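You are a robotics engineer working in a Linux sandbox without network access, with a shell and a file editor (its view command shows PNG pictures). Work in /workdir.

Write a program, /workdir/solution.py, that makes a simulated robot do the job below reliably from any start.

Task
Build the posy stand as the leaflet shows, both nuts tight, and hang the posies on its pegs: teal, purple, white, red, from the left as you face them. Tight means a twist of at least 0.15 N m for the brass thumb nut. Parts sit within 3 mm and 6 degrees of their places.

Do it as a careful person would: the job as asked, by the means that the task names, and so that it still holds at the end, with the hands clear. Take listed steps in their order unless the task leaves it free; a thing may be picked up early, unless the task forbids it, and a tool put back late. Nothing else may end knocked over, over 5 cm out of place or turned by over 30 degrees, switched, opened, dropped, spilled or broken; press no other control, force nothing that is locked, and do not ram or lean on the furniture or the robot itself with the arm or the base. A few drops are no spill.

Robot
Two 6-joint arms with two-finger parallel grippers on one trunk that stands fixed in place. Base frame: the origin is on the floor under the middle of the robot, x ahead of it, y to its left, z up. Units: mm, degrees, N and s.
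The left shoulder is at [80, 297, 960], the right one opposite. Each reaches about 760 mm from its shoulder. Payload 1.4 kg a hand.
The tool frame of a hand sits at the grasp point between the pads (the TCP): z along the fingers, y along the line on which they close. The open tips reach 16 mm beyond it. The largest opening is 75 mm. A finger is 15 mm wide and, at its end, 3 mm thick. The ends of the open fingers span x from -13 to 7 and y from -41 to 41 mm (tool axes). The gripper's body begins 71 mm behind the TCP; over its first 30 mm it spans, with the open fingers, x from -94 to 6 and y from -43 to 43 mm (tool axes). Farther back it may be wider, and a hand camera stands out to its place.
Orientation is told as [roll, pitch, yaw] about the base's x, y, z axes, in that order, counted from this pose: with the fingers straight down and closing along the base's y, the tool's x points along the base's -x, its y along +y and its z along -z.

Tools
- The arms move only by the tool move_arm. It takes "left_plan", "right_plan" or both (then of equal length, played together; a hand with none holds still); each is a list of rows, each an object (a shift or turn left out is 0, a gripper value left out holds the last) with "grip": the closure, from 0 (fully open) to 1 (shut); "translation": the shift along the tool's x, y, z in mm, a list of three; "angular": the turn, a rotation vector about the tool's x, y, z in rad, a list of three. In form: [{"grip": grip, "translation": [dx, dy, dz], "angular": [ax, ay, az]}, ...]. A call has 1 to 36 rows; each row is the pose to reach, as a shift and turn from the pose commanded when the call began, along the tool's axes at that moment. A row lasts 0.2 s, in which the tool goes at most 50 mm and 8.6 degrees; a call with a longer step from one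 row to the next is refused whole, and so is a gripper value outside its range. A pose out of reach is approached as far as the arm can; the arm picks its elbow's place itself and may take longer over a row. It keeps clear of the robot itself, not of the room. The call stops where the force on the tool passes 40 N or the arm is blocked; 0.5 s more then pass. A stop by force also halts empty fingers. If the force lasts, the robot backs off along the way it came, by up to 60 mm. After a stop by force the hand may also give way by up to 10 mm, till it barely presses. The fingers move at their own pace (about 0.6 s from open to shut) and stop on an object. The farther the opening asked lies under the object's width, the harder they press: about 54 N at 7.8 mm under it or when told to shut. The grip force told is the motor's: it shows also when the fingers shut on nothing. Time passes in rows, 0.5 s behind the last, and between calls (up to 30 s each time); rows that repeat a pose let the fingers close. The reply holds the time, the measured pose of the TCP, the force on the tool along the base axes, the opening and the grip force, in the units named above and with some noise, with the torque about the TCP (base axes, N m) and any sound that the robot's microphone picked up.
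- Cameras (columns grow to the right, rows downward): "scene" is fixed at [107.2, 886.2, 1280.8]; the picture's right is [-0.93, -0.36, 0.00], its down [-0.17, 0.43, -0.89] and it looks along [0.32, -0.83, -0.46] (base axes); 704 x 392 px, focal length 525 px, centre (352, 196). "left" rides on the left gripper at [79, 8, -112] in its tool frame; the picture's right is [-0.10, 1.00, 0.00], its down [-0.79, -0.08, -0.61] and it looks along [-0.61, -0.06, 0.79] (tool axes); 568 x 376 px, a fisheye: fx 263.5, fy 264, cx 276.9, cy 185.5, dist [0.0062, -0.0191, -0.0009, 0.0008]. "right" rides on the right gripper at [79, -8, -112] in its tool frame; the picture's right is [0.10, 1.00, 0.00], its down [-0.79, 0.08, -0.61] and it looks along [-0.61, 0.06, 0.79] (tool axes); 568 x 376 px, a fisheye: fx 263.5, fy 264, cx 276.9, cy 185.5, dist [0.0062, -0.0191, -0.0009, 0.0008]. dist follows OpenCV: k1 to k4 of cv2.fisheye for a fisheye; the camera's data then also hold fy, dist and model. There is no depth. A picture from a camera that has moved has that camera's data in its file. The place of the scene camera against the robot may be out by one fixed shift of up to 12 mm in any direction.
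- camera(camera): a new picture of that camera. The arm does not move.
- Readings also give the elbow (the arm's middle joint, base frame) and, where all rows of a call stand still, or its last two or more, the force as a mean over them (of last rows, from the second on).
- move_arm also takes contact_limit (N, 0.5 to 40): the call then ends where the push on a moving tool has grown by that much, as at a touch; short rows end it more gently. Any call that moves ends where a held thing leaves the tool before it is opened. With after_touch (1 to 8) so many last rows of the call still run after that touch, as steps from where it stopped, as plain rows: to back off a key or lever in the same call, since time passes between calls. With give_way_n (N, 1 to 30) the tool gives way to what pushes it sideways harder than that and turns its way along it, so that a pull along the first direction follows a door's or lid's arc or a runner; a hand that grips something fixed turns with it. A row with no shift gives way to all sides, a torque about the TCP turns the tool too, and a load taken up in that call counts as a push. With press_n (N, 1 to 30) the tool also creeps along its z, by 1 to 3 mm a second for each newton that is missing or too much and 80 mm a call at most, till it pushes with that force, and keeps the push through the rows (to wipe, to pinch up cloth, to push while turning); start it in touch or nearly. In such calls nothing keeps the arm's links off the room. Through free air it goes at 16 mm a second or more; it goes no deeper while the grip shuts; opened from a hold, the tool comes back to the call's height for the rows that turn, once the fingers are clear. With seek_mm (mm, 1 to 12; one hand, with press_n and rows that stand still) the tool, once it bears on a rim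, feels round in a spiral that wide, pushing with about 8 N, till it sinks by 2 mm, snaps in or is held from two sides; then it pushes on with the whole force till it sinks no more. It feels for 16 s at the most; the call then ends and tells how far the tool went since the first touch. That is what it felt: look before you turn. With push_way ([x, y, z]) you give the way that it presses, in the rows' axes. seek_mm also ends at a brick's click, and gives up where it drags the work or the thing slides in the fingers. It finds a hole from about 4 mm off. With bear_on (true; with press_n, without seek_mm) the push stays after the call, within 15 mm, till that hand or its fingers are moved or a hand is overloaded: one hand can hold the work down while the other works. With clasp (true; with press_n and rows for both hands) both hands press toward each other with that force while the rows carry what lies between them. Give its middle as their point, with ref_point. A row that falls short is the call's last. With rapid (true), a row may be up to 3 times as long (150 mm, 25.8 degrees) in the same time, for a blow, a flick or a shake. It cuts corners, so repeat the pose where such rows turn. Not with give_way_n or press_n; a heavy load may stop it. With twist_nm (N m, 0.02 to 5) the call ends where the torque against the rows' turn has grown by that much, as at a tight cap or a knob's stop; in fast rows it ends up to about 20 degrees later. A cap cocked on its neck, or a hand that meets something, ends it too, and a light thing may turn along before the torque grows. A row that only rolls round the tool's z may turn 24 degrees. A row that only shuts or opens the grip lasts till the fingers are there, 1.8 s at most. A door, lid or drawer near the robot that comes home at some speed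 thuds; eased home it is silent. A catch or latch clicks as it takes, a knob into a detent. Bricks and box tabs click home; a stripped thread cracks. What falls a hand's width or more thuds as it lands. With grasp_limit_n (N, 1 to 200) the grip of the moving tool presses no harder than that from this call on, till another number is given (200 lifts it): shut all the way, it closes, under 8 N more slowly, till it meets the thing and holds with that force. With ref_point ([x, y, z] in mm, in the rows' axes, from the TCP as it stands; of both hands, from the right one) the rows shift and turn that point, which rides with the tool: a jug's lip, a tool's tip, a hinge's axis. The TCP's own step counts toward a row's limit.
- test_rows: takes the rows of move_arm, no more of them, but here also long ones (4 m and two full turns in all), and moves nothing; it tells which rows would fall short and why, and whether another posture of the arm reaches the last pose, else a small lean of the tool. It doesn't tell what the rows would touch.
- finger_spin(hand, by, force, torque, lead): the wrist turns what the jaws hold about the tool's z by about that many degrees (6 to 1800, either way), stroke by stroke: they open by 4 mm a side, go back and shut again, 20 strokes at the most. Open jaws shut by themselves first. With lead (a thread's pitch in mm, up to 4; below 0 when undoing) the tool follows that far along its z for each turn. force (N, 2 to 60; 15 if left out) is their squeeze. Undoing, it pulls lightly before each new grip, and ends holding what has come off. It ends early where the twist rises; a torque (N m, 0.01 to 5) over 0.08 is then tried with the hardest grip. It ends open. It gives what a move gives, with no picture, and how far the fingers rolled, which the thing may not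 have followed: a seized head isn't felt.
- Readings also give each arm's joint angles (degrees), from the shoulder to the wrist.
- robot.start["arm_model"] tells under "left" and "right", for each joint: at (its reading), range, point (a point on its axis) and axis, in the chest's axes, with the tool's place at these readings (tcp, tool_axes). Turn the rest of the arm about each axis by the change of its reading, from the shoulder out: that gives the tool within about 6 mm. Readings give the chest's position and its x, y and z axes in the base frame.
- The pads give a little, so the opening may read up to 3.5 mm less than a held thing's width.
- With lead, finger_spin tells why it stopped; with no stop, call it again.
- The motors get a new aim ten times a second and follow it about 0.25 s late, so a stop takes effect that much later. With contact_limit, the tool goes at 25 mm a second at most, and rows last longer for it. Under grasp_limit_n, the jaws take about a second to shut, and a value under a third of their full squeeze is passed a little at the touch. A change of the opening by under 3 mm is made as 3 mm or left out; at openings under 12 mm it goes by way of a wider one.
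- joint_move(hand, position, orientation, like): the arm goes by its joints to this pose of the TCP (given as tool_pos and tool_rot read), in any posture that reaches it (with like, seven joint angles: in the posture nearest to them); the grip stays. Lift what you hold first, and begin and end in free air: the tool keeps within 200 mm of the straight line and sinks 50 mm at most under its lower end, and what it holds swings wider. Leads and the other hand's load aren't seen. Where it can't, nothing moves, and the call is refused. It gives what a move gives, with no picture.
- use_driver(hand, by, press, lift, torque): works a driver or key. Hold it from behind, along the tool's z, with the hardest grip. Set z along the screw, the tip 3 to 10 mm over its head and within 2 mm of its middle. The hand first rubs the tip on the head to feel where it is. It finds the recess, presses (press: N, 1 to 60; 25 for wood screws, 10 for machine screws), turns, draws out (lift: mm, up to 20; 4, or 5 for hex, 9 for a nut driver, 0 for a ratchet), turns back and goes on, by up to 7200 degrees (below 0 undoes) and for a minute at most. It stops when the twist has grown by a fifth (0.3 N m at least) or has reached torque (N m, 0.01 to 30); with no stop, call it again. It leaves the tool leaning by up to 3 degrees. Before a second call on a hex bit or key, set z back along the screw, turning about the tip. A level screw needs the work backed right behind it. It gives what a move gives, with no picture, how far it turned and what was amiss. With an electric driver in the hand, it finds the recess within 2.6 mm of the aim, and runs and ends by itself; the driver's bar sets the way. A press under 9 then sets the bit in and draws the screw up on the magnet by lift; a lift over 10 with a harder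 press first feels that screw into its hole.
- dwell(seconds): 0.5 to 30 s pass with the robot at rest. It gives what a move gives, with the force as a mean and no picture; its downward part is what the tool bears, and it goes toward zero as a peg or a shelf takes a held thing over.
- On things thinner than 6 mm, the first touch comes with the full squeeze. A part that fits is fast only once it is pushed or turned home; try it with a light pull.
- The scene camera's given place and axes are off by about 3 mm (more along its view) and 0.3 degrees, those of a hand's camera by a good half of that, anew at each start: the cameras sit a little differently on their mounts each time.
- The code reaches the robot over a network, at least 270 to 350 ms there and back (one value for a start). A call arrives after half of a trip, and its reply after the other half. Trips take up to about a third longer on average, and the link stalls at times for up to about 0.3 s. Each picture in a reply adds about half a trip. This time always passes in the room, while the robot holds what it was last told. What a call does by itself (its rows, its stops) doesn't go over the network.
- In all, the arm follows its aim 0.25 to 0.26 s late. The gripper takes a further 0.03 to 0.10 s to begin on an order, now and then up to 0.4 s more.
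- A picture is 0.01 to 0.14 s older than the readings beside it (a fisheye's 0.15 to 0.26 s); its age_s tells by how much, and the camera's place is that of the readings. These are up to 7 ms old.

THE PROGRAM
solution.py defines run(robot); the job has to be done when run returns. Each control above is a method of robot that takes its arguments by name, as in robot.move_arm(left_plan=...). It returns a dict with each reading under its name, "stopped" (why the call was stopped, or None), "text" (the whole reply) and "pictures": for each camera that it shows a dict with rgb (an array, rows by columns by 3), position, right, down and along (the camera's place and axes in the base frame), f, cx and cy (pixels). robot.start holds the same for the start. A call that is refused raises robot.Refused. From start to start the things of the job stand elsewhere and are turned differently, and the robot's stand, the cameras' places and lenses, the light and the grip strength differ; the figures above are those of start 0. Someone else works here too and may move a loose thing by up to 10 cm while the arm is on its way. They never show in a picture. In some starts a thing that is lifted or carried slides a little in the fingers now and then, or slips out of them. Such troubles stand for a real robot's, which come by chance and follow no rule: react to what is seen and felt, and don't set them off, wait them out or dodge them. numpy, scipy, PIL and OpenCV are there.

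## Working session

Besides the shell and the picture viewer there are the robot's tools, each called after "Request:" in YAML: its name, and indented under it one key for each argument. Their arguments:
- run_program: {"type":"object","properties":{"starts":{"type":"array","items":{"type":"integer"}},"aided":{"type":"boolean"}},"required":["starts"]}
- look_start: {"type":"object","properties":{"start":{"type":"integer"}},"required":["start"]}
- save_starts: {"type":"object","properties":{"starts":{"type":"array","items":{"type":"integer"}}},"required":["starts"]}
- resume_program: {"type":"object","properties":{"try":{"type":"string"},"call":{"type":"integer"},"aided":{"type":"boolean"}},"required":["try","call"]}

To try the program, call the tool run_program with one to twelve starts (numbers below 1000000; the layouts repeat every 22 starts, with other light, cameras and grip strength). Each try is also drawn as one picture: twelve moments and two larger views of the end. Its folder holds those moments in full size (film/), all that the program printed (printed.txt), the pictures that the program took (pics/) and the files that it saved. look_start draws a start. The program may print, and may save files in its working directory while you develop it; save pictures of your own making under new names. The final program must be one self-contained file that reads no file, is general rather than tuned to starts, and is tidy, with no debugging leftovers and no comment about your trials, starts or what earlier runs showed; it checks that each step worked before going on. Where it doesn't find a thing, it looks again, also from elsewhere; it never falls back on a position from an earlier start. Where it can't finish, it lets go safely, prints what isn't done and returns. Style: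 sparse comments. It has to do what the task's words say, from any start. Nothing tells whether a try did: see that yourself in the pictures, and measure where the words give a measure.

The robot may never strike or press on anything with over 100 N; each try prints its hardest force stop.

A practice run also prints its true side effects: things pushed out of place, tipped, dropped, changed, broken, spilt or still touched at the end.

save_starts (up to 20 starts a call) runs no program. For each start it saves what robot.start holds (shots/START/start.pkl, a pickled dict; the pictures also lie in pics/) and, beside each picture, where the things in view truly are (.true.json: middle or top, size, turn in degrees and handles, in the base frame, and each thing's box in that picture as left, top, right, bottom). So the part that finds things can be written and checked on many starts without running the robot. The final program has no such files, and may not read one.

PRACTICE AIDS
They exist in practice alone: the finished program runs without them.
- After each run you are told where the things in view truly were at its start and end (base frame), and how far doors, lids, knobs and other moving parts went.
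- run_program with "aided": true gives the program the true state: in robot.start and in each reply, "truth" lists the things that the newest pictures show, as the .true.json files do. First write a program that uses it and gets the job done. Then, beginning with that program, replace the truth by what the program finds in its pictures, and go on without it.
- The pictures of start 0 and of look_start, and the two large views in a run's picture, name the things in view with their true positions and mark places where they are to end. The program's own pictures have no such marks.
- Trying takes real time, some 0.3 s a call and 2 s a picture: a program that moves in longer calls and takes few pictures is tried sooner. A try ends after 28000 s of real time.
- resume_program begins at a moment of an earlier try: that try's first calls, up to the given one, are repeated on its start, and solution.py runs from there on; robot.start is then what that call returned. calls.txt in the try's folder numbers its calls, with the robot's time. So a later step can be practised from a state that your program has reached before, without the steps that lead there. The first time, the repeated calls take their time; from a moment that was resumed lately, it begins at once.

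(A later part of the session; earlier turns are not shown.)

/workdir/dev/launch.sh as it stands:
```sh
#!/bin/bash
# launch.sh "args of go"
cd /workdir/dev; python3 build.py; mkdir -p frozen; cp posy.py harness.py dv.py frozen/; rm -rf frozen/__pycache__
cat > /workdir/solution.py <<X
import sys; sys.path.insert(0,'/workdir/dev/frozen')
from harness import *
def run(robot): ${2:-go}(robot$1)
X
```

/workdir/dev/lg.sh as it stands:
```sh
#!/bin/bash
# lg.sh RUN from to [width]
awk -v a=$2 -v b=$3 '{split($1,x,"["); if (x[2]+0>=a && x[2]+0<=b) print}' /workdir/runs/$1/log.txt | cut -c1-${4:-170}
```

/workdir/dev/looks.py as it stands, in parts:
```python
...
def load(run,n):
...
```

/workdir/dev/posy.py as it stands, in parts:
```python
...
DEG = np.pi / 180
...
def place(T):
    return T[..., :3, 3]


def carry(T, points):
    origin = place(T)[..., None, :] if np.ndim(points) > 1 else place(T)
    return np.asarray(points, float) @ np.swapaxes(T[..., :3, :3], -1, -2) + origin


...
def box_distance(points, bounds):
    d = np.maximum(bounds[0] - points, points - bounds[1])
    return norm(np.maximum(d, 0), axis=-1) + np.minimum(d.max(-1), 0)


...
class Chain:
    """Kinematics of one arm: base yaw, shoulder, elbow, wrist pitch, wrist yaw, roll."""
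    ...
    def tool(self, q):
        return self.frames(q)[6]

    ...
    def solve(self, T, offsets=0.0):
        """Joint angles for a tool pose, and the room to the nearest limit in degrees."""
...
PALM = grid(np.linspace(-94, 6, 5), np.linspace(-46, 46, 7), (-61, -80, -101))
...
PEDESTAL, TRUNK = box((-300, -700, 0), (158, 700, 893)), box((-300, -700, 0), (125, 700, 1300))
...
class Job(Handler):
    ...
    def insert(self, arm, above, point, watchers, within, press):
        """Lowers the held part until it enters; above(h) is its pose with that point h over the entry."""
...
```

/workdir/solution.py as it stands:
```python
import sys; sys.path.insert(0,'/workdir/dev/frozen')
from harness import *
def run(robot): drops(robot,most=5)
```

```bash
cd /workdir/dev; cat src/h_job.py
```

```text
# The job

SIDE_HOLD = holds(POST, [88], [0], [21])[0]
SKEWS = np.array([0, -8, 8, -16, 16, -24, 24])
TWIST, FREE_RUN = 0.33, 1900
PLAY = {POST: scatter(0.3, 0.45), RAIL: scatter((1.5, 1.5, 0.3), (1, 0.1, 0.4)), NUT: scatter((0.3, 0.3, 0.8), 1),
        POSY: twists(shift(RING)) * scatter((1, 1, 4), (12, 4, 2))}


def socket(side, quarter=0):
    return shift(side * SPAN, 0, BASE_TOP - TENON) @ spin(Z, 90 * np.asarray(quarter)) @ spin(Y, -90)


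def hook(peg, out=0.0, rise=0.0, skew=0.0):
    """Where a posy hangs in the rail's frame, drawn out along its peg and lifted."""
    on_peg = peg * X + (PEG_ROOT + PEG_TIP) / 2 + out * unit(PEG_TIP - PEG_ROOT)
    ring = on_peg + (rise - RING_RADIUS + RING_WIRE + 2) * Z
    return pose(p=ring) @ spin(Z, 90 + skew) @ spin(Y, -90) @ shift(-RING)


def awkwardness(T):
    """How far a place of the stand is from those where both arms work well; up to 1 will do."""
    x, y = T[..., 0, 3], T[..., 1, 3]
    return np.max([np.abs(x - 453) / 20, np.abs(y - 55) / 80, np.abs(wrap(yaw_of(T) + 92 - 0.1 * y)) / 11], 0)


class Job(Handler):

    def __init__(self, robot):
        super().__init__(robot)
        self.planted, self.started, self.turned, self.tight = {}, {}, {}, set()
        self.slid, self.complete = 0, False

    def watch(self, arm, target, tools, elevation=35, skip=(), distance=(150, 230), slant=0.0):
        """Brings the other hand's camera to see the target from the side while this arm is at these poses."""
        other, tools = self.world.other(arm), np.array(tools)
        own = unit((carry(tools[-1], place(arm.camera.offset)) - target) * (1, 1, 0))

        def prefer(v):
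            overlap = (unit(v * (1, 1, 0)) @ own) ** 2
            return -1.4 * np.abs(overlap - slant) - np.abs(np.arcsin(v[:, 2]) / DEG - elevation) / 50

        for farther in (1, 1.4, 1.9):
            T = self.viewpoint(other, target, prefer, farther * np.array(distance), self.reach(arm, tools), skip)
            if T is not None:
                with suppress(Setback):
                    self.grip(other, 0)
                    self.travel(other, T)
                    return (other,)
        return ()

    def align(self, arm, target, point, watchers, within):
        """Settles a point of the held part where target() puts it, until the cameras agree. Tells if they see it."""
        part = arm.held
        for _ in range(3):
            self.settle(arm, target() @ inv(part.offset), within, carry(part.offset, point), 2)
            seen = self.sees(part, arm, *watchers) or self.check_hold(arm, *watchers)
            if seen and norm((carry(target(), point) - carry(part.pose, point))[:2]) < 1.3 * within:
                break
        return seen

    def carry_to(self, arm, T, mm=5.0, press=0.0, point=(0, 0, 0), shake=1.0):
        """Moves the held part straight to T, pressing down with this point of it if that meets something."""
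        self.line(arm, T @ inv(arm.held.offset), mm, (carry(T, point), -press * Z), shake)

    def unsettle(self, share=1.0):
        """Allows for a touch having shifted the base, or what sits on it within its play."""
        world = self.world
        world.base.loosen(share * scatter((0.7, 0.7, 0), (0, 0, 0.3)))
        for part in world.posts + [world.rail]:
            if part.parent is world.base:
                part.reset(world.base, part.local, PLAY[part.kind])

    def insert(self, arm, above, point, watchers, within, press):
        """Lowers the held part until it enters; above(h) is its pose with that point h over the entry."""
        part = arm.held
        self.unsettle()
        self.check_hold(arm, *watchers)
        for attempt in range(12):
            aside = pose(p=carry(spin(Z, 137.5 * attempt), 0.65 * np.sqrt(max(attempt - 1, 0)) * X))
            if not self.align(arm, lambda: aside @ above(4.5), point, watchers, within):
                raise Setback("the %s doesn't lie in the fingers as it should" % part.name)
            self.carry_to(arm, aside @ above(-7), 3, press, point)
            self.check_hold(arm, *watchers)
            if (carry(part.pose, point) - carry(above(0), point))[2] < -4:
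                return
            self.carry_to(arm, aside @ above(7), shake=0)
            self.unsettle()
            self.sees(part, arm, *watchers)
        raise Setback("the %s won't go into its place" % part.name)

    def press_home(self, arm, seat, watchers):
        """The last few millimetres may be left to the part's weight."""
        part = arm.held
        for press, allowed in ((1, 1.5), (2, 2), (3, 8)):
            self.carry_to(arm, seat(), 4, press)
            self.check_hold(arm, *watchers)
            if (carry(part.pose, part.kind.cloud) - carry(seat(), part.kind.cloud))[:, 2].mean() < allowed:
                return self.line(arm, arm.pose, shake=1.0)
        raise Setback("the %s sticks on its way home" % part.name)

    def mount(self, arm, parent, local, opening):
        """Lets go of the held part at its place on the stand."""
        part = arm.held
        self.let_go(arm, opening)
        part.reset(parent, local, PLAY[part.kind])

    def expect(self, arm, *parts):
        """Makes sure that fitted parts are in their places, looking from elsewhere if need be."""
        unseen = set(parts)
        if arm:
            unseen -= {p for p, seen in self.look(arm)[1].items() if seen}
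        for part in parts:
            for attempt in range(5):
                if part in unseen:
                    self.unsettle(3 * attempt)
                    seen = self.inspect(carry(part.pose, part.kind.middle),
                                        lambda v: 0.5 * self.rng.random(len(v)) - v[:, 0],
                                        (170, 300), [part, self.world.rail])
                    unseen -= {p for p in seen if seen[p]}
            if part in unseen:
                part.lose()
                raise Setback("the %s isn't in its place" % part.name)

    def post_costs(self, arm, G, side, post):
        """What it takes to set a post into a socket with this hold, for each of its four turns."""
        tools = raised(self.world.base.pose @ socket(side, range(4)) @ G, (0, 25, 55))
        return [cost + (cost < np.inf and self.tightness(arm, T, 40, self.obstacles(arm, [post]), 5))
                for cost, T in zip(strain(arm, tools), tools)]

    def post_options(self, post, side):
        return [(min(self.post_costs(arm, G, side, post)) + G[0, 3] / 200 - G[0, 2], arm, G)
                for arm in self.world.arms for G in holds(POST, (62, 76, 90), [0], (11, 16, 21, 26))]

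    def plant_post(self, post, side):
        base = self.world.base
        arm = self.fetch(post, self.post_options(post, side))
        seat = socket(side, np.argmin(self.post_costs(arm, inv(post.offset), side, post)))

        def above(height):
            return shift(z=TENON + height) @ base.pose @ seat

        tools = np.array([above(35), above(-TENON), above(5)]) @ inv(post.offset)
        self.make_way(arm, tools)
        self.travel(arm, tools[0])
        with self.close_work(arm):
            watchers = self.watch(arm, carry(base.pose, (side * SPAN, 0, 45)), tools, skip=[post, base])
            self.insert(arm, above, (0, 0, 0), watchers, 1.3, 3.0)
            self.press_home(arm, lambda: above(-TENON), watchers)
        self.mount(arm, base, seat, 45)
        self.planted[side] = post
        self.line(arm, arm.pose @ shift(z=-50))
        self.expect(arm, post)

    def slides(self):
        """Ways for the base to a good place, within the ground and past as few parts as can be."""
        base, rng, count = self.world.base, self.rng, 1500
        y = rng.uniform(5, 110, count)
        goals = np.c_[rng.uniform(442, 464, count), y]
        turn = wrap(0.1 * y - 92 + rng.uniform(-5, 5, count) - yaw_of(base.pose))
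        turn -= 360 * np.sign(turn) * (np.abs(turn) > 130) * rng.integers(2, size=count)
        bulge = rng.normal(0, 1, (count, 1, 2)) * (15 + np.abs(turn) / 4)[:, None, None]
        s = np.linspace(0, 1, 31)[:, None]
        xy = place(base.pose)[:2] * (1 - s) + goals[:, None] * s + bulge * np.sin(np.pi * s)
        turns = spin(Z, yaw_of(base.pose) + turn[:, None] * s.T)
        extent = carry(turns, corners(BASE.solids[0]))[..., :2].max(-2)
        xy = np.minimum(np.maximum(xy, self.ground[0] + extent), self.ground[1] - extent - 5)
        paths = shift(xy[..., 0], xy[..., 1], TABLE) @ turns
        costs = awkwardness(paths[:, -1]) + np.abs(turn) / 200 + norm(np.diff(xy, axis=1), axis=-1).sum(1) / 300
        for part in self.lying_parts():
            points = carry(part.pose, np.unique(part.kind.cloud * (1, 1, 0), axis=0))
            gaps = box_distance(carry(inv(paths[:, 2::2]), points)[..., :2], BASE.solids[0][:, :2])
            costs += 1.5 * (gaps.min((1, 2)) < 14)
        return paths[np.argsort(costs)]

    def lying_parts(self):
        return [p for p in self.world.parts if p.parent is None and p.kind is not BASE]

    def grabs(self, path):
        """Splits a way of the base into stretches (arm, side, seat, poses), each dragged in one hold."""
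        choices, stretches, at = [], [], 0
        for arm, side, quarter in product(self.world.arms, (-1, 1), range(4)):
            tools = (path @ socket(side, quarter) @ SIDE_HOLD)[:, None] @ shift(z=np.array([0, -55]))
            choices.append((arm, side, socket(side, quarter), tools, np.r_[arm.room(tools).min(1), 0]))
        while at < len(path) - 1:
            best, most = None, at + 0.5
            for arm, side, seat, tools, room in choices:
                end = at - 1
                while room[end + 1] > 5 and self.tightness(
                        arm, tools[end + 1], 50, self.walls_and([(path[end + 1], FRAME[side < 0])]), 12) < np.inf:
                    end += 1
                if end > at and end + min(room[at:end + 1].min(), 20) / 21 > most:
                    best, most = (arm, side, seat, path[at:end + 1]), end + min(room[at:end + 1].min(), 20) / 21
            if not best:
                return None
            stretches.append(best)
            at = int(most)
        return stretches

    def walls_and(self, things):
        return [(np.eye(4), wall) for wall in self.walls] + things

    def bring_base(self):
        """Clears a way and slides the base, by its posts, to where the arms can finish the stand."""
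        rail = self.world.rail
        self.free_up(rail)
        for path in self.slides()[:200:8]:
            stretches = self.grabs(path)
            self.goal, self.reserved = path[-1], [(T, BASE.solids[0] + [[-4], [4]]) for T in path[::2]]
            try:
                if stretches and self.plan(rail, self.options(rail, path[-1])):
                    break
            except Setback:
                continue
        else:
            raise Setback("no way to bring the base within reach")
        for part in self.lying_parts():
            if self.in_the_way(part, self.reserved) or self.gets_hemmed_in(part):
                self.make_ready(part, self.options(part, self.goal))
        for arm, side, seat, poses in stretches:
            self.drag(arm, self.planted[side], seat, poses)
        self.goal, self.reserved, self.slid = None, [], self.slid + 1

    def gets_hemmed_in(self, part):
        """Whether a hand can get at this part with ease now, but not once the stand is in its place."""
        later = self.obstacles(None, [part, self.world.base] + self.world.posts) + self.coming(part)
        handy = partial(self.graspable, part.kind, part.pose, effort=1.6)
        return not handy(later) and handy(self.obstacles(None, [part]))

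    def drag(self, arm, post, seat, path):
        """Slides the base by a post, in short legs so that a slip leaves it near where it is thought to be."""
        base = self.world.base
        post.reset(base, seat, PLAY[POST])
        self.park(self.world.other(arm))
        self.grip(arm, 50)
        self.travel(arm, post.pose @ SIDE_HOLD @ shift(z=-55))
        self.look(arm)
        self.settle(arm, post.pose @ SIDE_HOLD @ shift(z=-35), 1.5, tries=2)
        self.settle(arm, post.pose @ SIDE_HOLD, 1.2, tries=2)
        self.grip(arm, 0)
        hold = inv(base.pose) @ arm.pose
        legs = np.cumsum(norm(np.diff(carry(path, corners(BASE.solids[0])), axis=0), axis=-1).max(1)) // 30
        try:
            for T in path[1:][np.diff(legs, append=-1) != 0] @ hold:
                self.line(arm, T, 7, (place(T), -0.5 * Z))
                if arm.opening < POST.width - 6:
                    raise Setback("the post slipped out")
                base.lay(arm.pose @ inv(hold), 4, 2)
            # Friction has kept the soft joints short by this lag.
            self.play(arm, self.command(arm) + np.outer(np.linspace(0.2, 1, 5), self.command(arm) - arm.q))
            self.line(arm, lying(BASE, arm.pose @ inv(hold)) @ hold, 4, shake=1.0)
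            base.lay(arm.pose @ inv(hold), 4, 2)
        except Setback:
            base.lose()
            raise
        finally:
            self.grip(arm, 45)
            self.line(arm, arm.pose @ shift(z=-55))
            self.look(arm)

    def options(self, part, stand):
        """The holds (cost, arm, hold) in which a part can go onto the stand at this place."""
        if part.kind is RAIL:
            return self.rail_options(stand)
        if part.kind is POSY:
            return self.posy_options(stand, PEGS[COLOURS.index(part.name)])
        return [o for side in (-1, 1) for o in self.nut_options(carry(stand, (side * SPAN, 0, STUD_TOP)))]

    def rail_options(self, stand):
        frame = self.walls_and([(stand, b) for b in FRAME[:2]])
        return [(strain(arm, tools) + self.tightness(arm, tools, 45, frame, 4) + abs(G[0, 3]) / 150 + G[2, 2], arm, G)
                for arm in self.world.arms for G in holds(RAIL, (0, -60, 60), (0, 180), range(-15, -51, -5), 5)
                for tools in [raised(stand @ RAIL_SEAT @ G, (0, 35, 60))] if strain(arm, tools) < np.inf]

    def stud(self, side):
        return carry(self.planted[side].pose, STUD_TIP * X)

    def fit_rail(self):
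        base, rail = self.world.base, self.world.rail
        arm = self.fetch(rail, self.options(rail, base.pose))
        far = max((-1, 1), key=lambda side: norm(self.stud(side) - arm.chain.root))

        def above(side, height, other_height):
            end = self.stud(side) + height * Z
            along = unit(end - self.stud(-side) - other_height * Z) * side
            across = unit(np.cross(Z, along))
            return pose(np.c_[along, across, np.cross(along, across)], end - side * SPAN * along)

        tools = np.array([above(far, 25, 25), above(far, -35, -35), above(far, 0, 8)]) @ inv(rail.offset)
        self.make_way(arm, tools)
        self.travel(arm, tools[0])
        with self.close_work(arm):
            watchers = self.watch(arm, self.stud(far), tools, 15, [rail, self.planted[far]])
            self.insert(arm, lambda h: above(far, h, max(h + 10, 6)), far * SPAN * X, watchers, 1.0, 0.7)
            watchers = self.watch(arm, self.stud(-far), tools, 35, [rail, self.planted[-far]]) or watchers
            self.insert(arm, lambda h: above(-far, h, min(h - 6, -9)), -far * SPAN * X, watchers, 1.0, 0.7)
            self.press_home(arm, lambda: base.pose @ RAIL_SEAT, watchers)
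        self.mount(arm, base, RAIL_SEAT, 42)
        self.line(arm, shift(z=10) @ arm.pose @ shift(z=-40))
        self.expect(arm, rail)

    def sweep(self, arm, top, G):
        """The headings, in turning order, through which this hold can run a nut down from the stud's top."""
        yaws = np.arctan2(*(top - arm.chain.root)[1::-1]) / DEG + np.arange(100, -101, -4)
        good = arm.room(raised(pose(p=top) @ spin(Z, yaws) @ G, (-14, 10))).min(1) > 5
        middle = len(yaws) // 2
        return yaws[np.r_[np.cumprod(good[middle::-1])[:0:-1], np.cumprod(good[middle:])] > 0]

    def nut_options(self, top, headings=range(0, 360, 10)):
        options = []
        for arm, pitch in product(self.world.arms, range(-15, -41, -5)):
            span = len(self.sweep(arm, top, holds(NUT, [0], [0], [pitch])[0]))
            options += [(3.5 - span / 10 - pitch / 30, arm, G) for G in holds(NUT, [0], headings, [pitch]) if span > 15]
        return options

    def start_nut(self, nut, side):
        """Slips a nut over a stud, down to where the thread begins."""
        post = self.planted[side]
        arm = self.fetch(nut, self.nut_options(self.stud(side)))
        heading = yaw_of(inv(nut.offset) @ spin(Y, 180))
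        yaws = self.sweep(arm, self.stud(side), spin(Z, -heading) @ inv(nut.offset))
        if len(yaws) < 8:
            raise Setback("the nut lies askew in the fingers")

        def above(height):
            return pose(p=self.stud(side) + height * Z) @ spin(Z, np.median(yaws) - heading)

        tools = np.array([above(22), above(0)]) @ inv(nut.offset)
        self.make_way(arm, tools)
        self.travel(arm, tools[0])
        with self.close_work(arm):
            watchers = self.watch(arm, self.stud(side), tools, 10, [post, self.world.rail])
            self.insert(arm, above, (0, 0, 0), watchers, 0.8, 0.5)
            self.line(arm, arm.pose, shake=1.0)
        self.mount(arm, post, shift(STUD_TIP - 7) @ spin(Y, 90), 40)
        self.started[side], self.turned[nut] = nut, 0
        self.line(arm, shift(z=25) @ arm.pose)
        self.expect(arm, nut)

    def tighten(self, nut, side):
        """Runs a nut down in long, light strokes and, near its seat, draws it up in small steps."""
        _, arm, G = min(self.nut_options(self.stud(side), [0]), key=lambda o: o[0], default=(0, None, 0))
        if not arm:
            raise DeadEnd("the nut is out of reach")
        yaws = self.sweep(arm, self.stud(side), G)

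        def tools(yaw, lift=0):
            return shift(z=lift) @ pose(p=place(nut.pose)) @ spin(Z, yaw) @ G

        def height():
            return nut.offset[0, 3] - SHOULDER - RAIL_TOP

        def swing_back(lift, looking):
            """Looks from both ends of the stroke fix the nut's place."""
            if looking:
                self.unsettle(2)
                nut.reset(nut.parent, shift(nut.offset[0, 3]) @ spin(Y, 90), PLAY[NUT])
                self.look(arm)
            self.curve(arm, tools(yaws[::-1], lift), 24, 7.5, shake=1.0)
            if looking:
                self.look(arm)
            if norm(place(arm.pose - tools(yaws[0]))) > 1.8:
                self.settle(arm, tools(yaws[0]), 1.5, tries=2)

        self.park(self.world.other(arm))
        self.grip(arm, 40)
        self.travel(arm, tools(yaws[-1], 25))
        with self.close_work(arm):
            swing_back(15, True)
            for stroke in range(int(3600 / np.ptp(yaws))):
                push = (place(nut.pose), -1.0 * Z * (height() > 4.5))
                if height() > 1 and self.turned[nut] < FREE_RUN:
                    self.turned[nut] += np.ptp(yaws)
                    self.pinch(arm, 20)
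                    self.curve(arm, tools(yaws), 20, 7, push)
                elif self.draw_up(arm, tools(np.arange(yaws[0], yaws[-1], -1)), push):
                    break
                nut.local = shift(-np.clip(height(), 0, np.ptp(yaws) / 360)) @ nut.local
                self.grip(arm, 40)
                swing_back(0, stroke % 3 == 2)
            else:
                raise Setback("the nut doesn't get tight")
        self.grip(arm, 44)
        self.line(arm, shift(z=25) @ arm.pose)
        self.unsettle(6)
        nut.loosen(PLAY[NUT])
        self.expect(arm, nut)
        if height() > 1.5:
            raise Setback("the nut binds above its seat")
        self.tight.add(nut)

    def pinch(self, arm, force):
        self.grip(arm, 0, force)
        if abs(arm.opening - NUT.width + 1) > 3.5:
            raise Setback("missed the nut on its stud")

    def draw_up(self, arm, tools, push):
        """Steps through poses a degree apart, with the hardest grip, until the twist is well over what is asked."""
        self.pinch(arm, 200)
        at = 8
        while at < len(tools):
            self.line(arm, tools[at], push=push)
            if arm.twist > TWIST:
                return True
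            at += 3 if arm.twist > TWIST / 2 else 8
        return False

    def posy_costs(self, arm, G, stand, peg):
        """What it takes to hang a posy with this hold, for each of the SKEWS."""
        tools = stand @ RAIL_SEAT @ np.stack([hook(peg, out, 6, SKEWS) for out in (0, 30, 60)], 1) @ G
        frame = self.walls_and([(stand, b) for b in FRAME[:2] + [RAIL.solids[0] + place(RAIL_SEAT)]])
        return [cost + abs(skew) / 6 + (cost < np.inf and self.tightness(arm, T, 30, frame, 4))
                for cost, skew, T in zip(strain(arm, tools), SKEWS, tools)]

    def posy_options(self, stand, peg):
        return [(min(self.posy_costs(arm, G, stand, peg)), arm, G)
                for arm in self.world.arms for G in holds(POSY, [19], [0], range(-10, 26, 5))]

    def hang(self, posy, peg):
        base, rail = self.world.base, self.world.rail
        arm = self.fetch(posy, self.posy_options(base.pose, peg))
        skew = SKEWS[np.argmin(self.posy_costs(arm, inv(posy.offset), base.pose, peg))]

        def before(out, rise=6):
            return rail.pose @ hook(peg, out, rise, skew)

        tools = np.array([before(0), before(55), before(30)]) @ inv(posy.offset)
        self.make_way(arm, tools)
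        self.travel(arm, tools[1])
        with self.close_work(arm):
            for elevation in (25, 50):
                watchers = self.watch(arm, carry(before(35), RING * X), tools, elevation, [posy, rail], (170, 280), 0.3)
                if self.check_hold(arm, *watchers):
                    break
            self.align(arm, lambda: before(30), RING * X, watchers, 2.0)
            self.carry_to(arm, before(0), 5)
            self.settle(arm, before(0, 1) @ inv(posy.offset), 1.2, carry(posy.offset, RING * X), 2)
        self.mount(arm, rail, hook(peg), 30)
        self.line(arm, before(55, 1) @ inv(before(0, 1)) @ arm.pose)
        self.expect(arm, posy)

    def loose(self, parts):
        return [p for p in parts if p not in self.world.fitted()]

    def review(self):
        self.expect(None, *self.world.fitted())

    def final_check(self):
        self.review()
        self.complete = True

    def next_step(self):
        """The first step of the leaflet that isn't done yet, with its arguments."""
        world, base = self.world, self.world.base
        self.planted, self.started = ({side: p for side, p in fitted.items() if not self.loose([p])}
                                      for fitted in (self.planted, self.started))
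        self.tight &= set(self.started.values())
        for side in sorted((-1, 1), key=lambda s: carry(base.pose, s * SPAN * X)[1]):
            if side not in self.planted:
                return self.plant_post, min(self.loose(world.posts), key=lambda p: p.pose[0, 3]), side
        if self.loose([world.rail]):
            return (self.bring_base,) if awkwardness(base.pose) > 1 + 0.1 * self.slid else (self.fit_rail,)
        for side in (1, -1):
            if side not in self.started:
                return self.start_nut, min(self.loose(world.nuts), key=lambda p: p.pose[1, 3]), side
            if self.started[side] not in self.tight:
                return self.tighten, self.started[side], side
        for posy, peg in zip(world.posies, PEGS):
            if self.loose([posy]):
                return self.hang, posy, peg
        return (self.final_check,)

    def empty_hands(self):
        for arm in self.world.arms:
            if arm.held:
                self.lay_aside(arm)

    def work(self):
        """Takes step after step; after a setback it first empties the hands and takes stock."""
        while self.setbacks < 25:
            try:
                self.empty_hands()
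                if self.ground is None:
                    self.survey()
                self.find(self.world.base)
                self.review()
                while not self.complete:
                    for part in self.world.parts:
                        self.find(part)
                    step, *arguments = self.next_step()
                    step(*arguments)
                return
            except (Setback, ValueError) as setback:
                print("Setback:", setback)
                self.goal, self.reserved, self.setbacks = None, [], self.setbacks + 1
                # Whatever fell may have nudged a posy.
                for posy in set(self.lying_parts()) & set(self.world.posies):
                    posy.loosen(level(POSY, posy.pose) * scatter((3, 3, 0), (0, 0, 3.5)))
        raise DeadEnd("too many setbacks")

    def withdraw(self):
        for action in [self.empty_hands] * 2 + [partial(self.park, arm) for arm in self.world.arms] * 2:
            with suppress(Setback):
                action()

    def unfinished(self):
        world = self.world
        return (["the %s isn't on the stand" % p.name for p in self.loose(world.parts[1:])]
                + ["a nut isn't tight" for nut in world.nuts if nut not in self.tight])


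def run(robot):
    job = Job(robot)
    try:
        job.work()
        print("The stand is built and the posies hang on it.")
    except DeadEnd as reason:
        print("Stopped: %s. Not done: %s." % (reason, "; ".join(job.unfinished()) or "the final check"))
    finally:
        job.withdraw()
```

```bash
cd /workdir/dev; export OMP_NUM_THREADS=1 OPENBLAS_NUM_THREADS=1; ./launch.sh ",'066_start342',789" graft; cat /workdir/solution.py; grep -n "^\[78[0-9] \|^\[79[0-2] " /workdir/runs/066_start342/log.txt | cut -c1-200 | head -30; tail -5 /workdir/runs/066_start342/calls.txt; sed -n '785,792p' /workdir/runs/066_start342/calls.txt | cut -c1-150; grep -n "INJECT\|SETBACK" /workdir/runs/066_start336/log.txt | head; grep "look" /workdir/runs/066_start336/log.txt | sed -n '20,50p' | cut -c1-160
```

```text
import sys; sys.path.insert(0,'/workdir/dev/frozen')
from harness import *
def run(robot): graft(robot,'066_start342',789)
969:[780 2375]   play left 31 [ 270.6  391.1 1010.2   -0.   -10.1   20.2] lag [-0.22  0.09 -0.11  0.07 -0.01 -0.11] F [0.3, -1.0, -0.7] T -0.04 w 0.0
970:[781 2376]   play right 2 [ 271.1 -389.5 1008.4   -0.    -9.8  -20. ] lag [-0.29 -0.49  0.18  0.01  0.04 -0.26] F [-0.7, 0.2, -0.6] T -0.03 w 0.0
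971:[782 2381]   play right 17 [ 443.  -165.8  871.9   13.2    2.3    6.9] lag [ 0.17 -0.14  0.46 -0.46 -0.04  0.13] F [-4.1, -1.2, -0.7] T 0.01 w 0.0
972:[783 2381] look right base+0.86/0.56 rail+0.71/0.58 post+0.80/0.74 post+1.00/1.00 teal+0.86/0.82 purple+0.93/0.88 nut+1.00/1.00 1.2s
973:[783 2381] > inspect
974:[784 2384]   play right 2 [ 443.5 -166.3  871.6   13.1    2.1    6.9] lag [ 0.17 -0.08  0.42 -0.38 -0.03  0.13] F [-0.8, -0.8, 0.6] T 0.03 w 0.0
975:[785 2386]   play right 5 [ 407.7 -172.5  875.4   20.3    5.8    7.6] lag [-0.08 -0.4   0.17 -0.06  0.16 -0.09] F [1.2, 0.3, -0.9] T -0.04 w 0.0
976:[786 2386] look right base+0.86/0.49 rail+0.75/0.62 post+0.64/0.58 post+0.99/0.98 teal+0.87/0.87 purple+0.81/0.75 nut+1.00/1.00 nut+0.96/0.95 0.9s
977:[786 2386] > inspect
978:[787 2389]   play right 2 [ 407.4 -171.6  875.    20.2    5.8    7.7] lag [-0.08 -0.42  0.21 -0.07  0.16 -0.09] F [0.5, 0.1, -0.4] T 0.0 w 0.0
979:[788 2392]   play right 10 [ 497.3 -168.4  903.8    7.2   -4.4    1.9] lag [ 0.01 -0.23  0.6  -0.16 -0.17 -0.18] F [-2.1, -0.1, -0.5] T 0.03 w 0.0
980:[789 2392] look right base+0.86/0.57 rail+0.78/0.61 post+1.00/1.00 red+0.88/0.81 nut+0.99/0.97 0.9s
981:[789 2392]    white known [434. -76. 721.] yaw -21 tilt 36 | true ([454.0, -91.0, 763.0], -100.0, 92)
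982:[789 2392] > inspect
983:[790 2395]   play right 2 [ 497.7 -169.7  903.8    7.2   -4.3    1.8] lag [ 0.01 -0.23  0.6  -0.16 -0.17 -0.18] F [-1.1, -1.1, -0.2] T 0.02 w 0.0
984:[791 2400]   play right 20 [ 434.6 -167.7  881.6    4.8  -30.2   -1. ] lag [ 0.27 -0.48  0.33 -0.21 -0.66  0.35] F [1.1, -0.4, 0.5] T 0.01 w 0.0
985:[792 2400] look right base+0.90/0.68 rail+0.93/0.89 post+0.76/0.52 post+0.99/0.97 purple+0.99/0.97 red!0.43/0.22 nut+0.97/0.95 1.0s
986:[792 2400]    white DROPPED [429. -74. 751.] yaw -21 tilt 0 | true ([454.0, -91.0, 763.0], -100.0, 92)
987:[792 2400] > inspect
911 2756.9 s camera
912 2759.6 s move_arm
913 2765.8 s move_arm
914 2766.1 s camera
915 2772.7 s move_arm
785 2385.9 s move_arm
786 2386.4 s camera
787 2388.9 s move_arm
788 2391.8 s move_arm
789 2392.2 s camera
790 2394.7 s move_arm
791 2399.6 s move_arm
792 2400.0 s camera
162:[108 295] INJECT post at [352. 270. 933.]
164:[109 297] SETBACK in plant_post : the post slipped out
[67 194] look right base+0.87/0.54 rail+0.98/0.87 post+0.96/0.93 post+0.70/0.51 red+0.95/0.91 0.2s
[70 201] look left base+1.00/1.00 post+1.00/1.00 teal+0.88/0.83 red+0.78/0.68 0.2s
[71 201] look right base+0.92/0.61 rail+0.98/0.86 post+1.00/0.96 post+0.70/0.52 red+0.98/0.94 0.2s
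[73 210] look left base+0.78/0.40 post+0.97/0.87 teal+0.86/0.82 red+0.91/0.79 0.2s
[74 210] look right base+0.92/0.54 rail+0.94/0.71 post+1.00/1.00 post+0.67/0.55 red+0.93/0.87 0.2s
[76 215] look left base+0.90/0.73 post+1.00/1.00 teal+0.78/0.77 red+0.79/0.67 0.3s
[77 215] look right base+0.94/0.63 rail+0.96/0.75 post+0.99/0.87 post+0.75/0.66 red+0.95/0.91 0.3s
[81 223] look left base+1.00/1.00 post+1.00/1.00 teal+0.81/0.73 red+0.72/0.71 0.2s
[84 234] look left base+0.81/0.45 rail+0.91/0.84 post+0.98/0.98 post+0.98/0.84 red+0.64/0.69 0.4s
[93 257] look left base+0.88/0.66 rail+0.95/0.78 post+0.88/0.08 teal+0.70/0.72 purple+0.75/0.74 white+0.78/0.76 nut+1.00/1.00 nut+0.99/0.98 0.3s
[100 271] look left base+1.00/1.00 rail+0.94/0.89 post+0.95/0.62 purple+0.73/0.75 white+0.70/0.69 nut+0.99/0.98 nut+0.93/0.89 0.3s
[113 309] look right base+0.98/0.95 post+0.94/0.85 1.0s
[117 322] look left base+0.98/0.91 rail+0.94/0.81 post+0.99/0.89 teal+0.68/0.70 white+0.98/0.96 red!0.54/0.66 nut+0.96/0.95 nut+0.91/0.85 2.0s
[120 333] look left base+0.93/0.76 rail+0.90/0.81 red+0.83/0.87 nut+0.89/0.82 nut+1.00/1.00 2.3s
[123 341] look left base+0.96/0.92 rail+0.93/0.81 teal+0.76/0.81 purple+0.86/0.91 white+0.94/0.93 nut+0.98/0.96 nut+0.97/0.94 2.1s
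[126 349] look left base+0.98/0.95 rail+0.92/0.69 post+0.93/0.66 teal+0.73/0.77 purple+0.97/0.94 white+0.86/0.74 nut+0.80/0.74 nut+0.72/0.64 2.6s
[129 358] look left base+0.93/0.79 purple+1.00/1.00 nut+0.91/0.86 nut+0.92/0.87 2.2s
[132 364] look left base+0.98/0.88 rail+0.90/0.88 nut+0.97/0.96 nut+0.93/0.89 1.5s
[135 372] look left base+0.97/0.93 rail+0.92/0.66 post+0.82/0.71 teal+0.85/0.81 purple+0.92/0.89 white+0.88/0.82 nut+0.73/0.60 nut+0.68/0.53 1.9s
[138 377] look left base+0.93/0.80 rail+0.93/0.70 post+0.92/0.82 teal+0.81/0.77 purple+0.97/0.97 white+0.95/0.90 nut+0.75/0.63 nut+0.75/0.64 1.8s
[141 384] look left base+0.87/0.51 rail+0.94/0.73 post+0.98/0.97 post+0.76/0.64 teal+0.79/0.78 purple+0.97/0.95 white+0.89/0.78 red+0.86/0.77 nut+1.00/1.00 nut+
[144 390] look left base+0.96/0.84 rail+0.95/0.84 post+0.98/0.89 teal+0.85/0.85 white+1.00/1.00 red+0.88/0.85 1.8s
[147 396] look left base+0.99/0.96 rail+0.95/0.89 post+1.00/1.00 teal+0.72/0.75 white+0.89/0.85 red+0.70/0.79 nut+0.85/0.74 nut+1.00/1.00 1.4s
[150 403] look left base+0.82/0.51 rail+0.92/0.70 post+0.98/0.88 teal+0.80/0.82 white+1.00/1.00 red+0.77/0.75 nut+0.72/0.63 nut+0.91/0.85 2.8s
[153 412] look left base+0.98/0.92 rail+0.91/0.83 nut+0.96/0.94 nut+0.88/0.83 1.8s
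[156 419] look left base+0.79/0.47 rail+0.93/0.80 post+0.99/0.82 teal+0.69/0.72 white+1.00/1.00 red+0.75/0.73 nut+0.96/0.91 nut+0.81/0.70 3.0s
[159 428] look left base+0.99/0.96 rail+0.96/0.88 post+1.00/1.00 teal+0.80/0.81 purple+0.83/0.74 white+0.86/0.78 red+0.86/0.88 nut+0.84/0.74 nut+0.77/0.68 2.0s
[162 438] look left  2.0s
[165 446] look left base+0.95/0.89 rail+0.92/0.77 post+1.00/1.00 teal+0.69/0.74 white+0.77/0.77 red+0.65/0.71 nut+0.97/0.97 nut+0.99/0.98 1.3s
[168 454] look left base+0.81/0.54 rail+0.96/0.68 post+1.00/1.00 teal+0.78/0.79 purple+1.00/1.00 white+0.83/0.69 red+0.87/0.88 nut+0.72/0.62 nut+1.00/1.00 1.8s
[171 460] look left base+0.97/0.91 rail+0.97/0.94 post+0.97/0.84 teal+0.90/0.85 purple+0.92/0.89 white+0.85/0.78 nut+1.00/1.00 nut+1.00/1.00 1.3s
```

Request:
resume_program:
  try: "066_start342"
  call: 789
  aided: true

```text
start 342: the program ran to its end; ended at 3681 s after 379 calls; force stops 0; side effects: none; picture: runs/067_start342/film.png
truly, at the start (base frame, mm): stand base middle [470.0, 95.0, 753.0], turned -99.0 degrees; square post middle [528.0, 312.0, 751.0], turned -93.0 degrees; square post middle [517.0, 411.0, 751.0], turned -71.0 degrees; peg rail middle [317.0, 127.0, 751.0], turned -82.0 degrees; teal posy middle [479.0, -207.0, 751.0], turned -105.0 degrees; purple posy middle [242.0, -205.0, 751.0], turned -74.0 degrees; white posy middle [299.0, -81.0, 751.0], turned -93.0 degrees; red posy middle [458.0, -115.0, 751.0], turned -92.0 degrees; brass thumb nut middle [236.0, 8.0, 747.0], turned -171.0 degrees; brass thumb nut middle [191.0, 56.0, 747.0], turned 111.0 degrees; red berry cluster middle [472.0, 567.0, 766.0], turned 169.0 degrees; teal succulent middle [550.0, 567.0, 765.0], turned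 -117.0 degrees
truly, at the end (base frame, mm): stand base middle [458.0, 84.0, 753.0], turned -90.0 degrees; square post middle [458.0, 219.0, 860.0], turned 89.0 degrees; square post middle [459.0, -51.0, 860.0], turned -92.0 degrees; peg rail middle [442.0, 85.0, 952.0], turned -90.0 degrees; teal posy middle [432.0, 175.0, 894.0], turned -90.0 degrees; purple posy middle [445.0, 115.0, 891.0], turned -92.0 degrees; white posy middle [437.0, 55.0, 893.0], turned -91.0 degrees; red posy middle [437.0, -5.0, 893.0], turned -89.0 degrees; brass thumb nut middle [459.0, -51.0, 970.0], turned 66.0 degrees; brass thumb nut middle [458.0, 219.0, 970.0], turned 48.0 degrees; red berry cluster middle [472.0, 567.0, 766.0], turned 169.0 degrees; cream rose middle [472.0, 643.0, 766.0], turned 132.0 degrees; teal succulent middle [550.0, 567.0, 765.0], turned -117.0 degrees; drilled board middle [550.0, 605.0, 749.0], turned -90.0 degrees
[1005 3145] SETBACK in tease_out : the right arm fell short
[1020 3193] SETBACK in confirm : the white isn't where it was
[1078 3395] SETBACK in confirm : the red isn't where it was
[1100 3473] SETBACK in hang : the red slipped out
[1167 3674] DONE
[1168 3681] END cpu 271
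```

```bash
cd /workdir/dev; export OMP_NUM_THREADS=1 OPENBLAS_NUM_THREADS=1; ./lg.sh 067_start342 990 1022 200 | head -70; ./launch.sh ",'066_start336',117,'bring_base'" graft
```

```text
[990 3100] look right base+0.97/0.94 rail+0.79/0.62 post+1.00/1.00 teal+0.67/0.56 purple+0.70/0.72 red!0.00/0.03 nut+0.99/0.95 nut+0.92/0.89 1.3s
[990 3100]    white known [399. -96. 756.] yaw -53 tilt 3 | true ([417.0, -124.0, 751.0], -143.0, 90)
[990 3100] > inspect
[991 3104]   play right 2 [ 464.  -104.8  909.1   29.8    5.4  -15.5] lag [-0.09 -0.22  0.7  -0.57  0.31 -0.18] F [-0.9, -0.2, -0.3] T 0.0 w 0.0
[992 3107]   play right 11 [ 433.6 -266.6  799.8    4.1  -11.7   -8.7] lag [-0.45 -0.42  0.28 -0.26 -0.16 -0.43] F [0.4, 0.3, 0.0] T 0.0 w 0.0
[993 3107] look right base+0.90/0.84 post+1.00/1.00 white+0.84/0.79 red!0.00/0.03 1.2s
[993 3107]    white sure [400. -96. 752.] yaw -53 tilt 1 | true ([417.0, -124.0, 751.0], -143.0, 90)
[993 3107] > tease_out white
[993 3107] > plan_tug white
[994 3113]   play right 2 [ 433.  -268.1  799.5    3.8  -11.7   -8.6] lag [-0.31 -0.3   0.11 -0.17  0.13 -0.29] F [-0.5, 1.1, -0.8] T -0.01 w 70.3
[995 3120]   play right 27 [385.9 -87.2 803.3   0.3 -46.7 -24.3] lag [-0.31  0.13  0.02  0.03  0.32 -0.1 ] F [-1.8, -0.3, 1.4] T 0.03 w 70.3
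[995 3120] > confirm right white
[996 3120] look right white!0.78/0.63 red!0.00/0.03 0.3s
[997 3123]   play right 5 [386.4 -88.2 850.4  -0.4 -46.5 -24. ] lag [ 0.05 -0.83  0.57 -0.38 -0.04 -0.09] F [0.1, -0.6, -0.6] T -0.03 w 70.3
[998 3123] look right base+0.86/0.61 rail+1.00/1.00 post+1.00/1.00 purple+1.00/1.00 white+0.97/0.93 red!0.00/0.03 0.4s
[999 3129]   play right 22 [386.7 -88.5 768.6   0.1 -46.1 -24.1] lag [-0.06 -0.02  0.07 -0.07 -0.2   0.08] F [0.1, -0.5, 0.6] T 0.02 w 70.3
[1000 3131]   play right 7 [387.6 -87.7 757.8   0.1 -46.1 -24.1] lag [ 0.    0.13  0.29 -0.4  -0.26  0.11] F [-1.9, -1.0, 1.4] T 0.02 w 70.3
[1001 3135]   play right 2 [388.7 -86.3 757.9   0.5 -46.3 -24.4] lag [-0.06 -0.    0.44 -0.12 -0.15  0.05] F [-0.6, 0.6, 0.3] T 0.0 w 44.9
[1002 3142]   play right 29 [ 326.6 -113.8  757.8    0.6  -46.7  -24.5] lag [ 0.33 -0.12  0.35  0.69  0.19  0.69] F [1.2, 0.8, 0.0] T -0.01 w 44.9
[1003 3143]   play right 2 [ 325.9 -114.3  757.4    0.5  -46.6  -24.5] lag [ 0.32 -0.13  0.29  0.57  0.14  0.55] F [0.0, 0.5, 0.4] T -0.03 w 70.0
[1005 3145]   play right 8 [ 325.9 -114.3  757.4    0.5  -46.6  -24.5] lag [0. 0. 0. 0. 0. 0.] F [-0.3, -0.4, -0.6] T 0.01 w 70.0
[1005 3145] SETBACK in tease_out : the right arm fell short
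[1005 3145] > review
[1005 3145] > expect rail post post teal purple nut nut
[1005 3145] > inspect
[1006 3152]   play right 25 [ 269.5 -390.7 1008.6   -0.3  -10.1  -20.4] lag [-0.09  0.02 -0.23  0.24  0.26 -0.35] F [0.3, 0.2, -0.5] T 0.02 w 70.0
[1007 3153]   play left 2 [ 270.2  392.7 1011.     0.2   -9.9   19.9] lag [-0.34 -0.19  0.31 -0.3  -0.12 -0.51] F [-0.2, 0.6, 0.1] T -0.01 w 0.0
[1008 3161]   play left 34 [370.4  38.7 962.1  22.1 -65.8 -74.4] lag [-0.09  0.5   0.33 -1.19 -0.23 -0.15] F [0.2, 0.4, 0.0] T -0.01 w 0.0
[1009 3161] look left rail+0.77/0.41 post+0.99/0.96 purple+0.90/0.64 white!0.00/0.10 nut+0.95/0.94 0.3s
[1009 3161] > inspect
[1010 3163]   play left 2 [370.8  38.8 962.2  22.1 -65.8 -74.4] lag [-0.09  0.48  0.32 -1.16 -0.23 -0.15] F [0.2, 0.5, 1.0] T 0.02 w 0.0
[1011 3169]   play left 22 [405.  212.  902.7 -25.5 -69.5  35.6] lag [ 0.16  0.73 -0.14 -0.62 -0.31 -0.35] F [0.5, 0.4, 0.1] T 0.01 w 0.0
[1012 3169] look left rail+0.93/0.71 post+1.00/1.00 post+0.97/0.94 teal+0.90/0.76 purple+0.98/0.92 nut+0.94/0.91 0.3s
[1012 3169] > inspect
[1013 3171]   play left 2 [404.7 211.2 902.4 -25.5 -69.5  35.5] lag [ 0.12  0.75 -0.21 -0.52 -0.19 -0.42] F [0.9, -0.7, 0.5] T -0.01 w 0.0
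[1014 3178]   play left 29 [ 423.1  236.3 1040.   -24.4  -58.5   41.9] lag [ 0.08  0.63 -0.03 -0.27 -0.06 -0.14] F [0.3, -0.3, 0.2] T 0.0 w 0.0
[1015 3178] look left rail+0.89/0.80 teal+0.80/0.66 purple+1.00/1.00 nut+0.92/0.91 0.3s
[1015 3178] STEP hang white 30.0
[1015 3178] > hang white 30.0
[1015 3178] > free_up white
[1015 3178] > tease_out white
[1015 3178] > plan_tug white
[1016 3185]   play right 2 [ 269.8 -391.  1009.1   -0.3  -10.3  -20.4] lag [-0.04  0.1  -0.16  0.28  0.23 -0.31] F [-0.6, 0.3, -0.1] T -0.01 w 70.0
[1017 3190]   play right 22 [389.8 -95.3 801.1   0.2 -47.1 -26.3] lag [ 0.18  0.23 -0.37  0.28 -0.27  0.14] F [-1.0, -0.4, 0.9] T -0.01 w 70.0
[1017 3190] > confirm right white
[1018 3190] look right white!0.00/0.03 red!0.00/0.03 0.4s
[1019 3193]   play right 5 [389.6 -97.6 847.6   0.  -47.1 -26.2] lag [ 0.14 -0.32 -0.5   0.81 -0.11  0.25] F [0.4, 0.4, 0.1] T -0.01 w 70.0
[1020 3193] look right white!0.00/0.03 red!0.00/0.03 0.4s
[1020 3193] SETBACK in confirm : the white isn't where it was
[1020 3193] > review
[1020 3193] > expect rail post post teal purple nut nut
[1020 3193] > inspect
[1021 3202]   play right 22 [ 270.2 -390.  1008.6   -0.4   -9.8  -20.3] lag [-0.37 -0.32  0.07 -0.02  0.41 -0.53] F [0.0, 0.1, -0.2] T -0.02 w 70.0
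[1022 3203]   play left 2 [ 422.6  236.1 1039.9  -24.3  -58.5   41.9] lag [ 0.08  0.66 -0.13 -0.3  -0.15 -0.14] F [-0.7, -0.4, 0.6] T -0.02 w 0.0
```

Request:
resume_program:
  try: "066_start336"
  call: 117
  aided: true

```text
start 336: the program ran to its end; ended at 551 s after 75 calls; force stops 0; side effects: none; picture: runs/068_start336/film.png
truly, at the start (base frame, mm): stand base middle [614.0, 98.0, 753.0], turned -98.0 degrees; square post middle [558.0, 304.0, 751.0], turned -87.0 degrees; square post middle [560.0, 367.0, 751.0], turned -98.0 degrees; peg rail middle [464.0, 97.0, 751.0], turned -91.0 degrees; teal posy middle [540.0, -235.0, 751.0], turned -87.0 degrees; purple posy middle [374.0, -197.0, 751.0], turned -82.0 degrees; white posy middle [380.0, -117.0, 751.0], turned -86.0 degrees; red posy middle [663.0, -139.0, 751.0], turned -63.0 degrees; brass thumb nut middle [350.0, 94.0, 747.0], turned 57.0 degrees; brass thumb nut middle [327.0, 181.0, 747.0], turned 91.0 degrees
truly, at the end (base frame, mm): stand base middle [613.0, 99.0, 753.0], turned -98.0 degrees; square post middle [594.0, -35.0, 860.0], turned -97.0 degrees; square post middle [632.0, 232.0, 860.0], turned 171.0 degrees; peg rail middle [464.0, 97.0, 751.0], turned -91.0 degrees; teal posy middle [540.0, -235.0, 751.0], turned -87.0 degrees; purple posy middle [374.0, -197.0, 751.0], turned -82.0 degrees; white posy middle [380.0, -117.0, 751.0], turned -86.0 degrees; red posy middle [663.0, -139.0, 751.0], turned -63.0 degrees; brass thumb nut middle [350.0, 94.0, 747.0], turned 57.0 degrees; brass thumb nut middle [327.0, 181.0, 747.0], turned 91.0 degrees; red berry cluster middle [572.0, 567.0, 766.0], turned 169.0 degrees; posy stand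 leaflet middle [905.0, 127.0, 873.0], turned -93.0 degrees; drilled board middle [650.0, 605.0, 749.0], turned -90.0 degrees; pine cone middle [728.0, 643.0, 770.0], turned -80.0 degrees
[192 550] END cpu 51
```

```bash
cd /workdir/dev; export OMP_NUM_THREADS=1 OPENBLAS_NUM_THREADS=1; sed -n '1000,1007p' /workdir/runs/067_start342/calls.txt | cut -c1-300; ls /workdir/runs/067_start342 | head -30; cat u1.py | head -30; python3 - <<'E'
import pickle,numpy as np,sys
sys.path.insert(0,'/workdir/dev')
import posy
from posy import *
M=pickle.load(open('/workdir/runs/067_start342/motion.pkl','rb'))
import looks
w=looks.load('067_start342',998)[0]
arm=w.right
for m in M:
    if m[0] in (1002,1003,1004,1005):
        n,name,q0,c0,path,q1,held=m
        T=arm.chain.tool(path)
        print(n,name,'q0',(q0/DEG).round(1),'end',(path[-1]/DEG).round(1))
        print(' room',arm.chain.solve(T)[1].round(1)[[0,-1]],' ped',box_distance(carry(T,PALM),PEDESTAL).min(-1).round(0)[[0,-1]], 'pos',place(T)[[0,-1]].round())
print(Chain.LOW/DEG,Chain.HIGH/DEG)
E
```

```text
1000 3131.2 s move_arm
1001 3134.9 s move_arm
1002 3141.6 s move_arm
1003 3143.1 s move_arm
1004 3144.2 s move_arm
1005 3145.4 s joint_move
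1006 3151.5 s move_arm
1007 3152.9 s move_arm
calls.txt
film
film.png
log.txt
looks
motion.pkl
pics
printed.txt
solution.py
state_1015.pkl
state_1047.pkl
state_1071.pkl
state_1089.pkl
state_1116.pkl
state_1160.pkl
state_909.pkl
state_graft.pkl
from dv import *
import harness,time,posy
np.set_printoptions(precision=1,suppress=True,linewidth=160)
def load(s):
    n,job,_=pickle.load(open(f'/workdir/runs/{s}.pkl','rb')); harness.upgrade(job); return job
sh=harness.short
if __name__=='__main__':
    job=load('052_start281/state_262'); r=job.world.rail
    for k in range(3):
        t=time.time(); arm,G,T=job.plan_turn(r); print(arm.name,place(T),yaw_of(T),np.arccos(T[2,2])/DEG,time.time()-t)
    job=load('052_start281/state_417'); r=job.world.rail
    for k in range(3):
        t=time.time(); arm,tools,press=job.plan_shove(r); print(arm.name,sh(tools[1]),sh(tools[2]),press,time.time()-t)
    job=load('052_start278/state_295'); 
    for nut in job.world.nuts:
        for k in range(2):
            t=time.time(); arm,G,T=job.plan(nut,job.nut_options(job.stud(1))); print(place(nut.pose),arm.name,sh(nut.pose@G),T is not None and place(T),time.time()-t)
            job.mishaps.append((arm,shift(z=10)@nut.pose@G))
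        arm,tools,press=job.plan_shove(nut); print(arm.name,sh(tools[1]),sh(tools[2]),press)
1002 right q0 [ 46.3  34.8  32.4   2.8 -40.9  61.3] end [ 52.   27.   47.5   1.1 -42.7  68.9]
 room [47.  37.5]  ped [132.  67.] pos [[ 377.  -85.  754.]
 [ 312. -112.  754.]]
1003 right q0 [ 51.7  27.1  47.2   0.4 -42.8  68.2] end [ 52.   27.   47.5   1.1 -42.7  68.9]
 room [37.5 37.5]  ped [67. 67.] pos [[ 312. -112.  754.]
 [ 312. -112.  754.]]
1005 right q0 [ 51.7  27.1  47.2   0.5 -42.8  68.4] end [ 51.5  17.5  45.7  11.6 -42.9  68.3]
 room [37.5 39.3]  ped [67. 70.] pos [[ 312. -112.  757.]
 [ 316. -112.  800.]]
[-140.  -88.  -64.  -88.  -88. -118.] [140. 118.  85.  88.  88. 118.]
```

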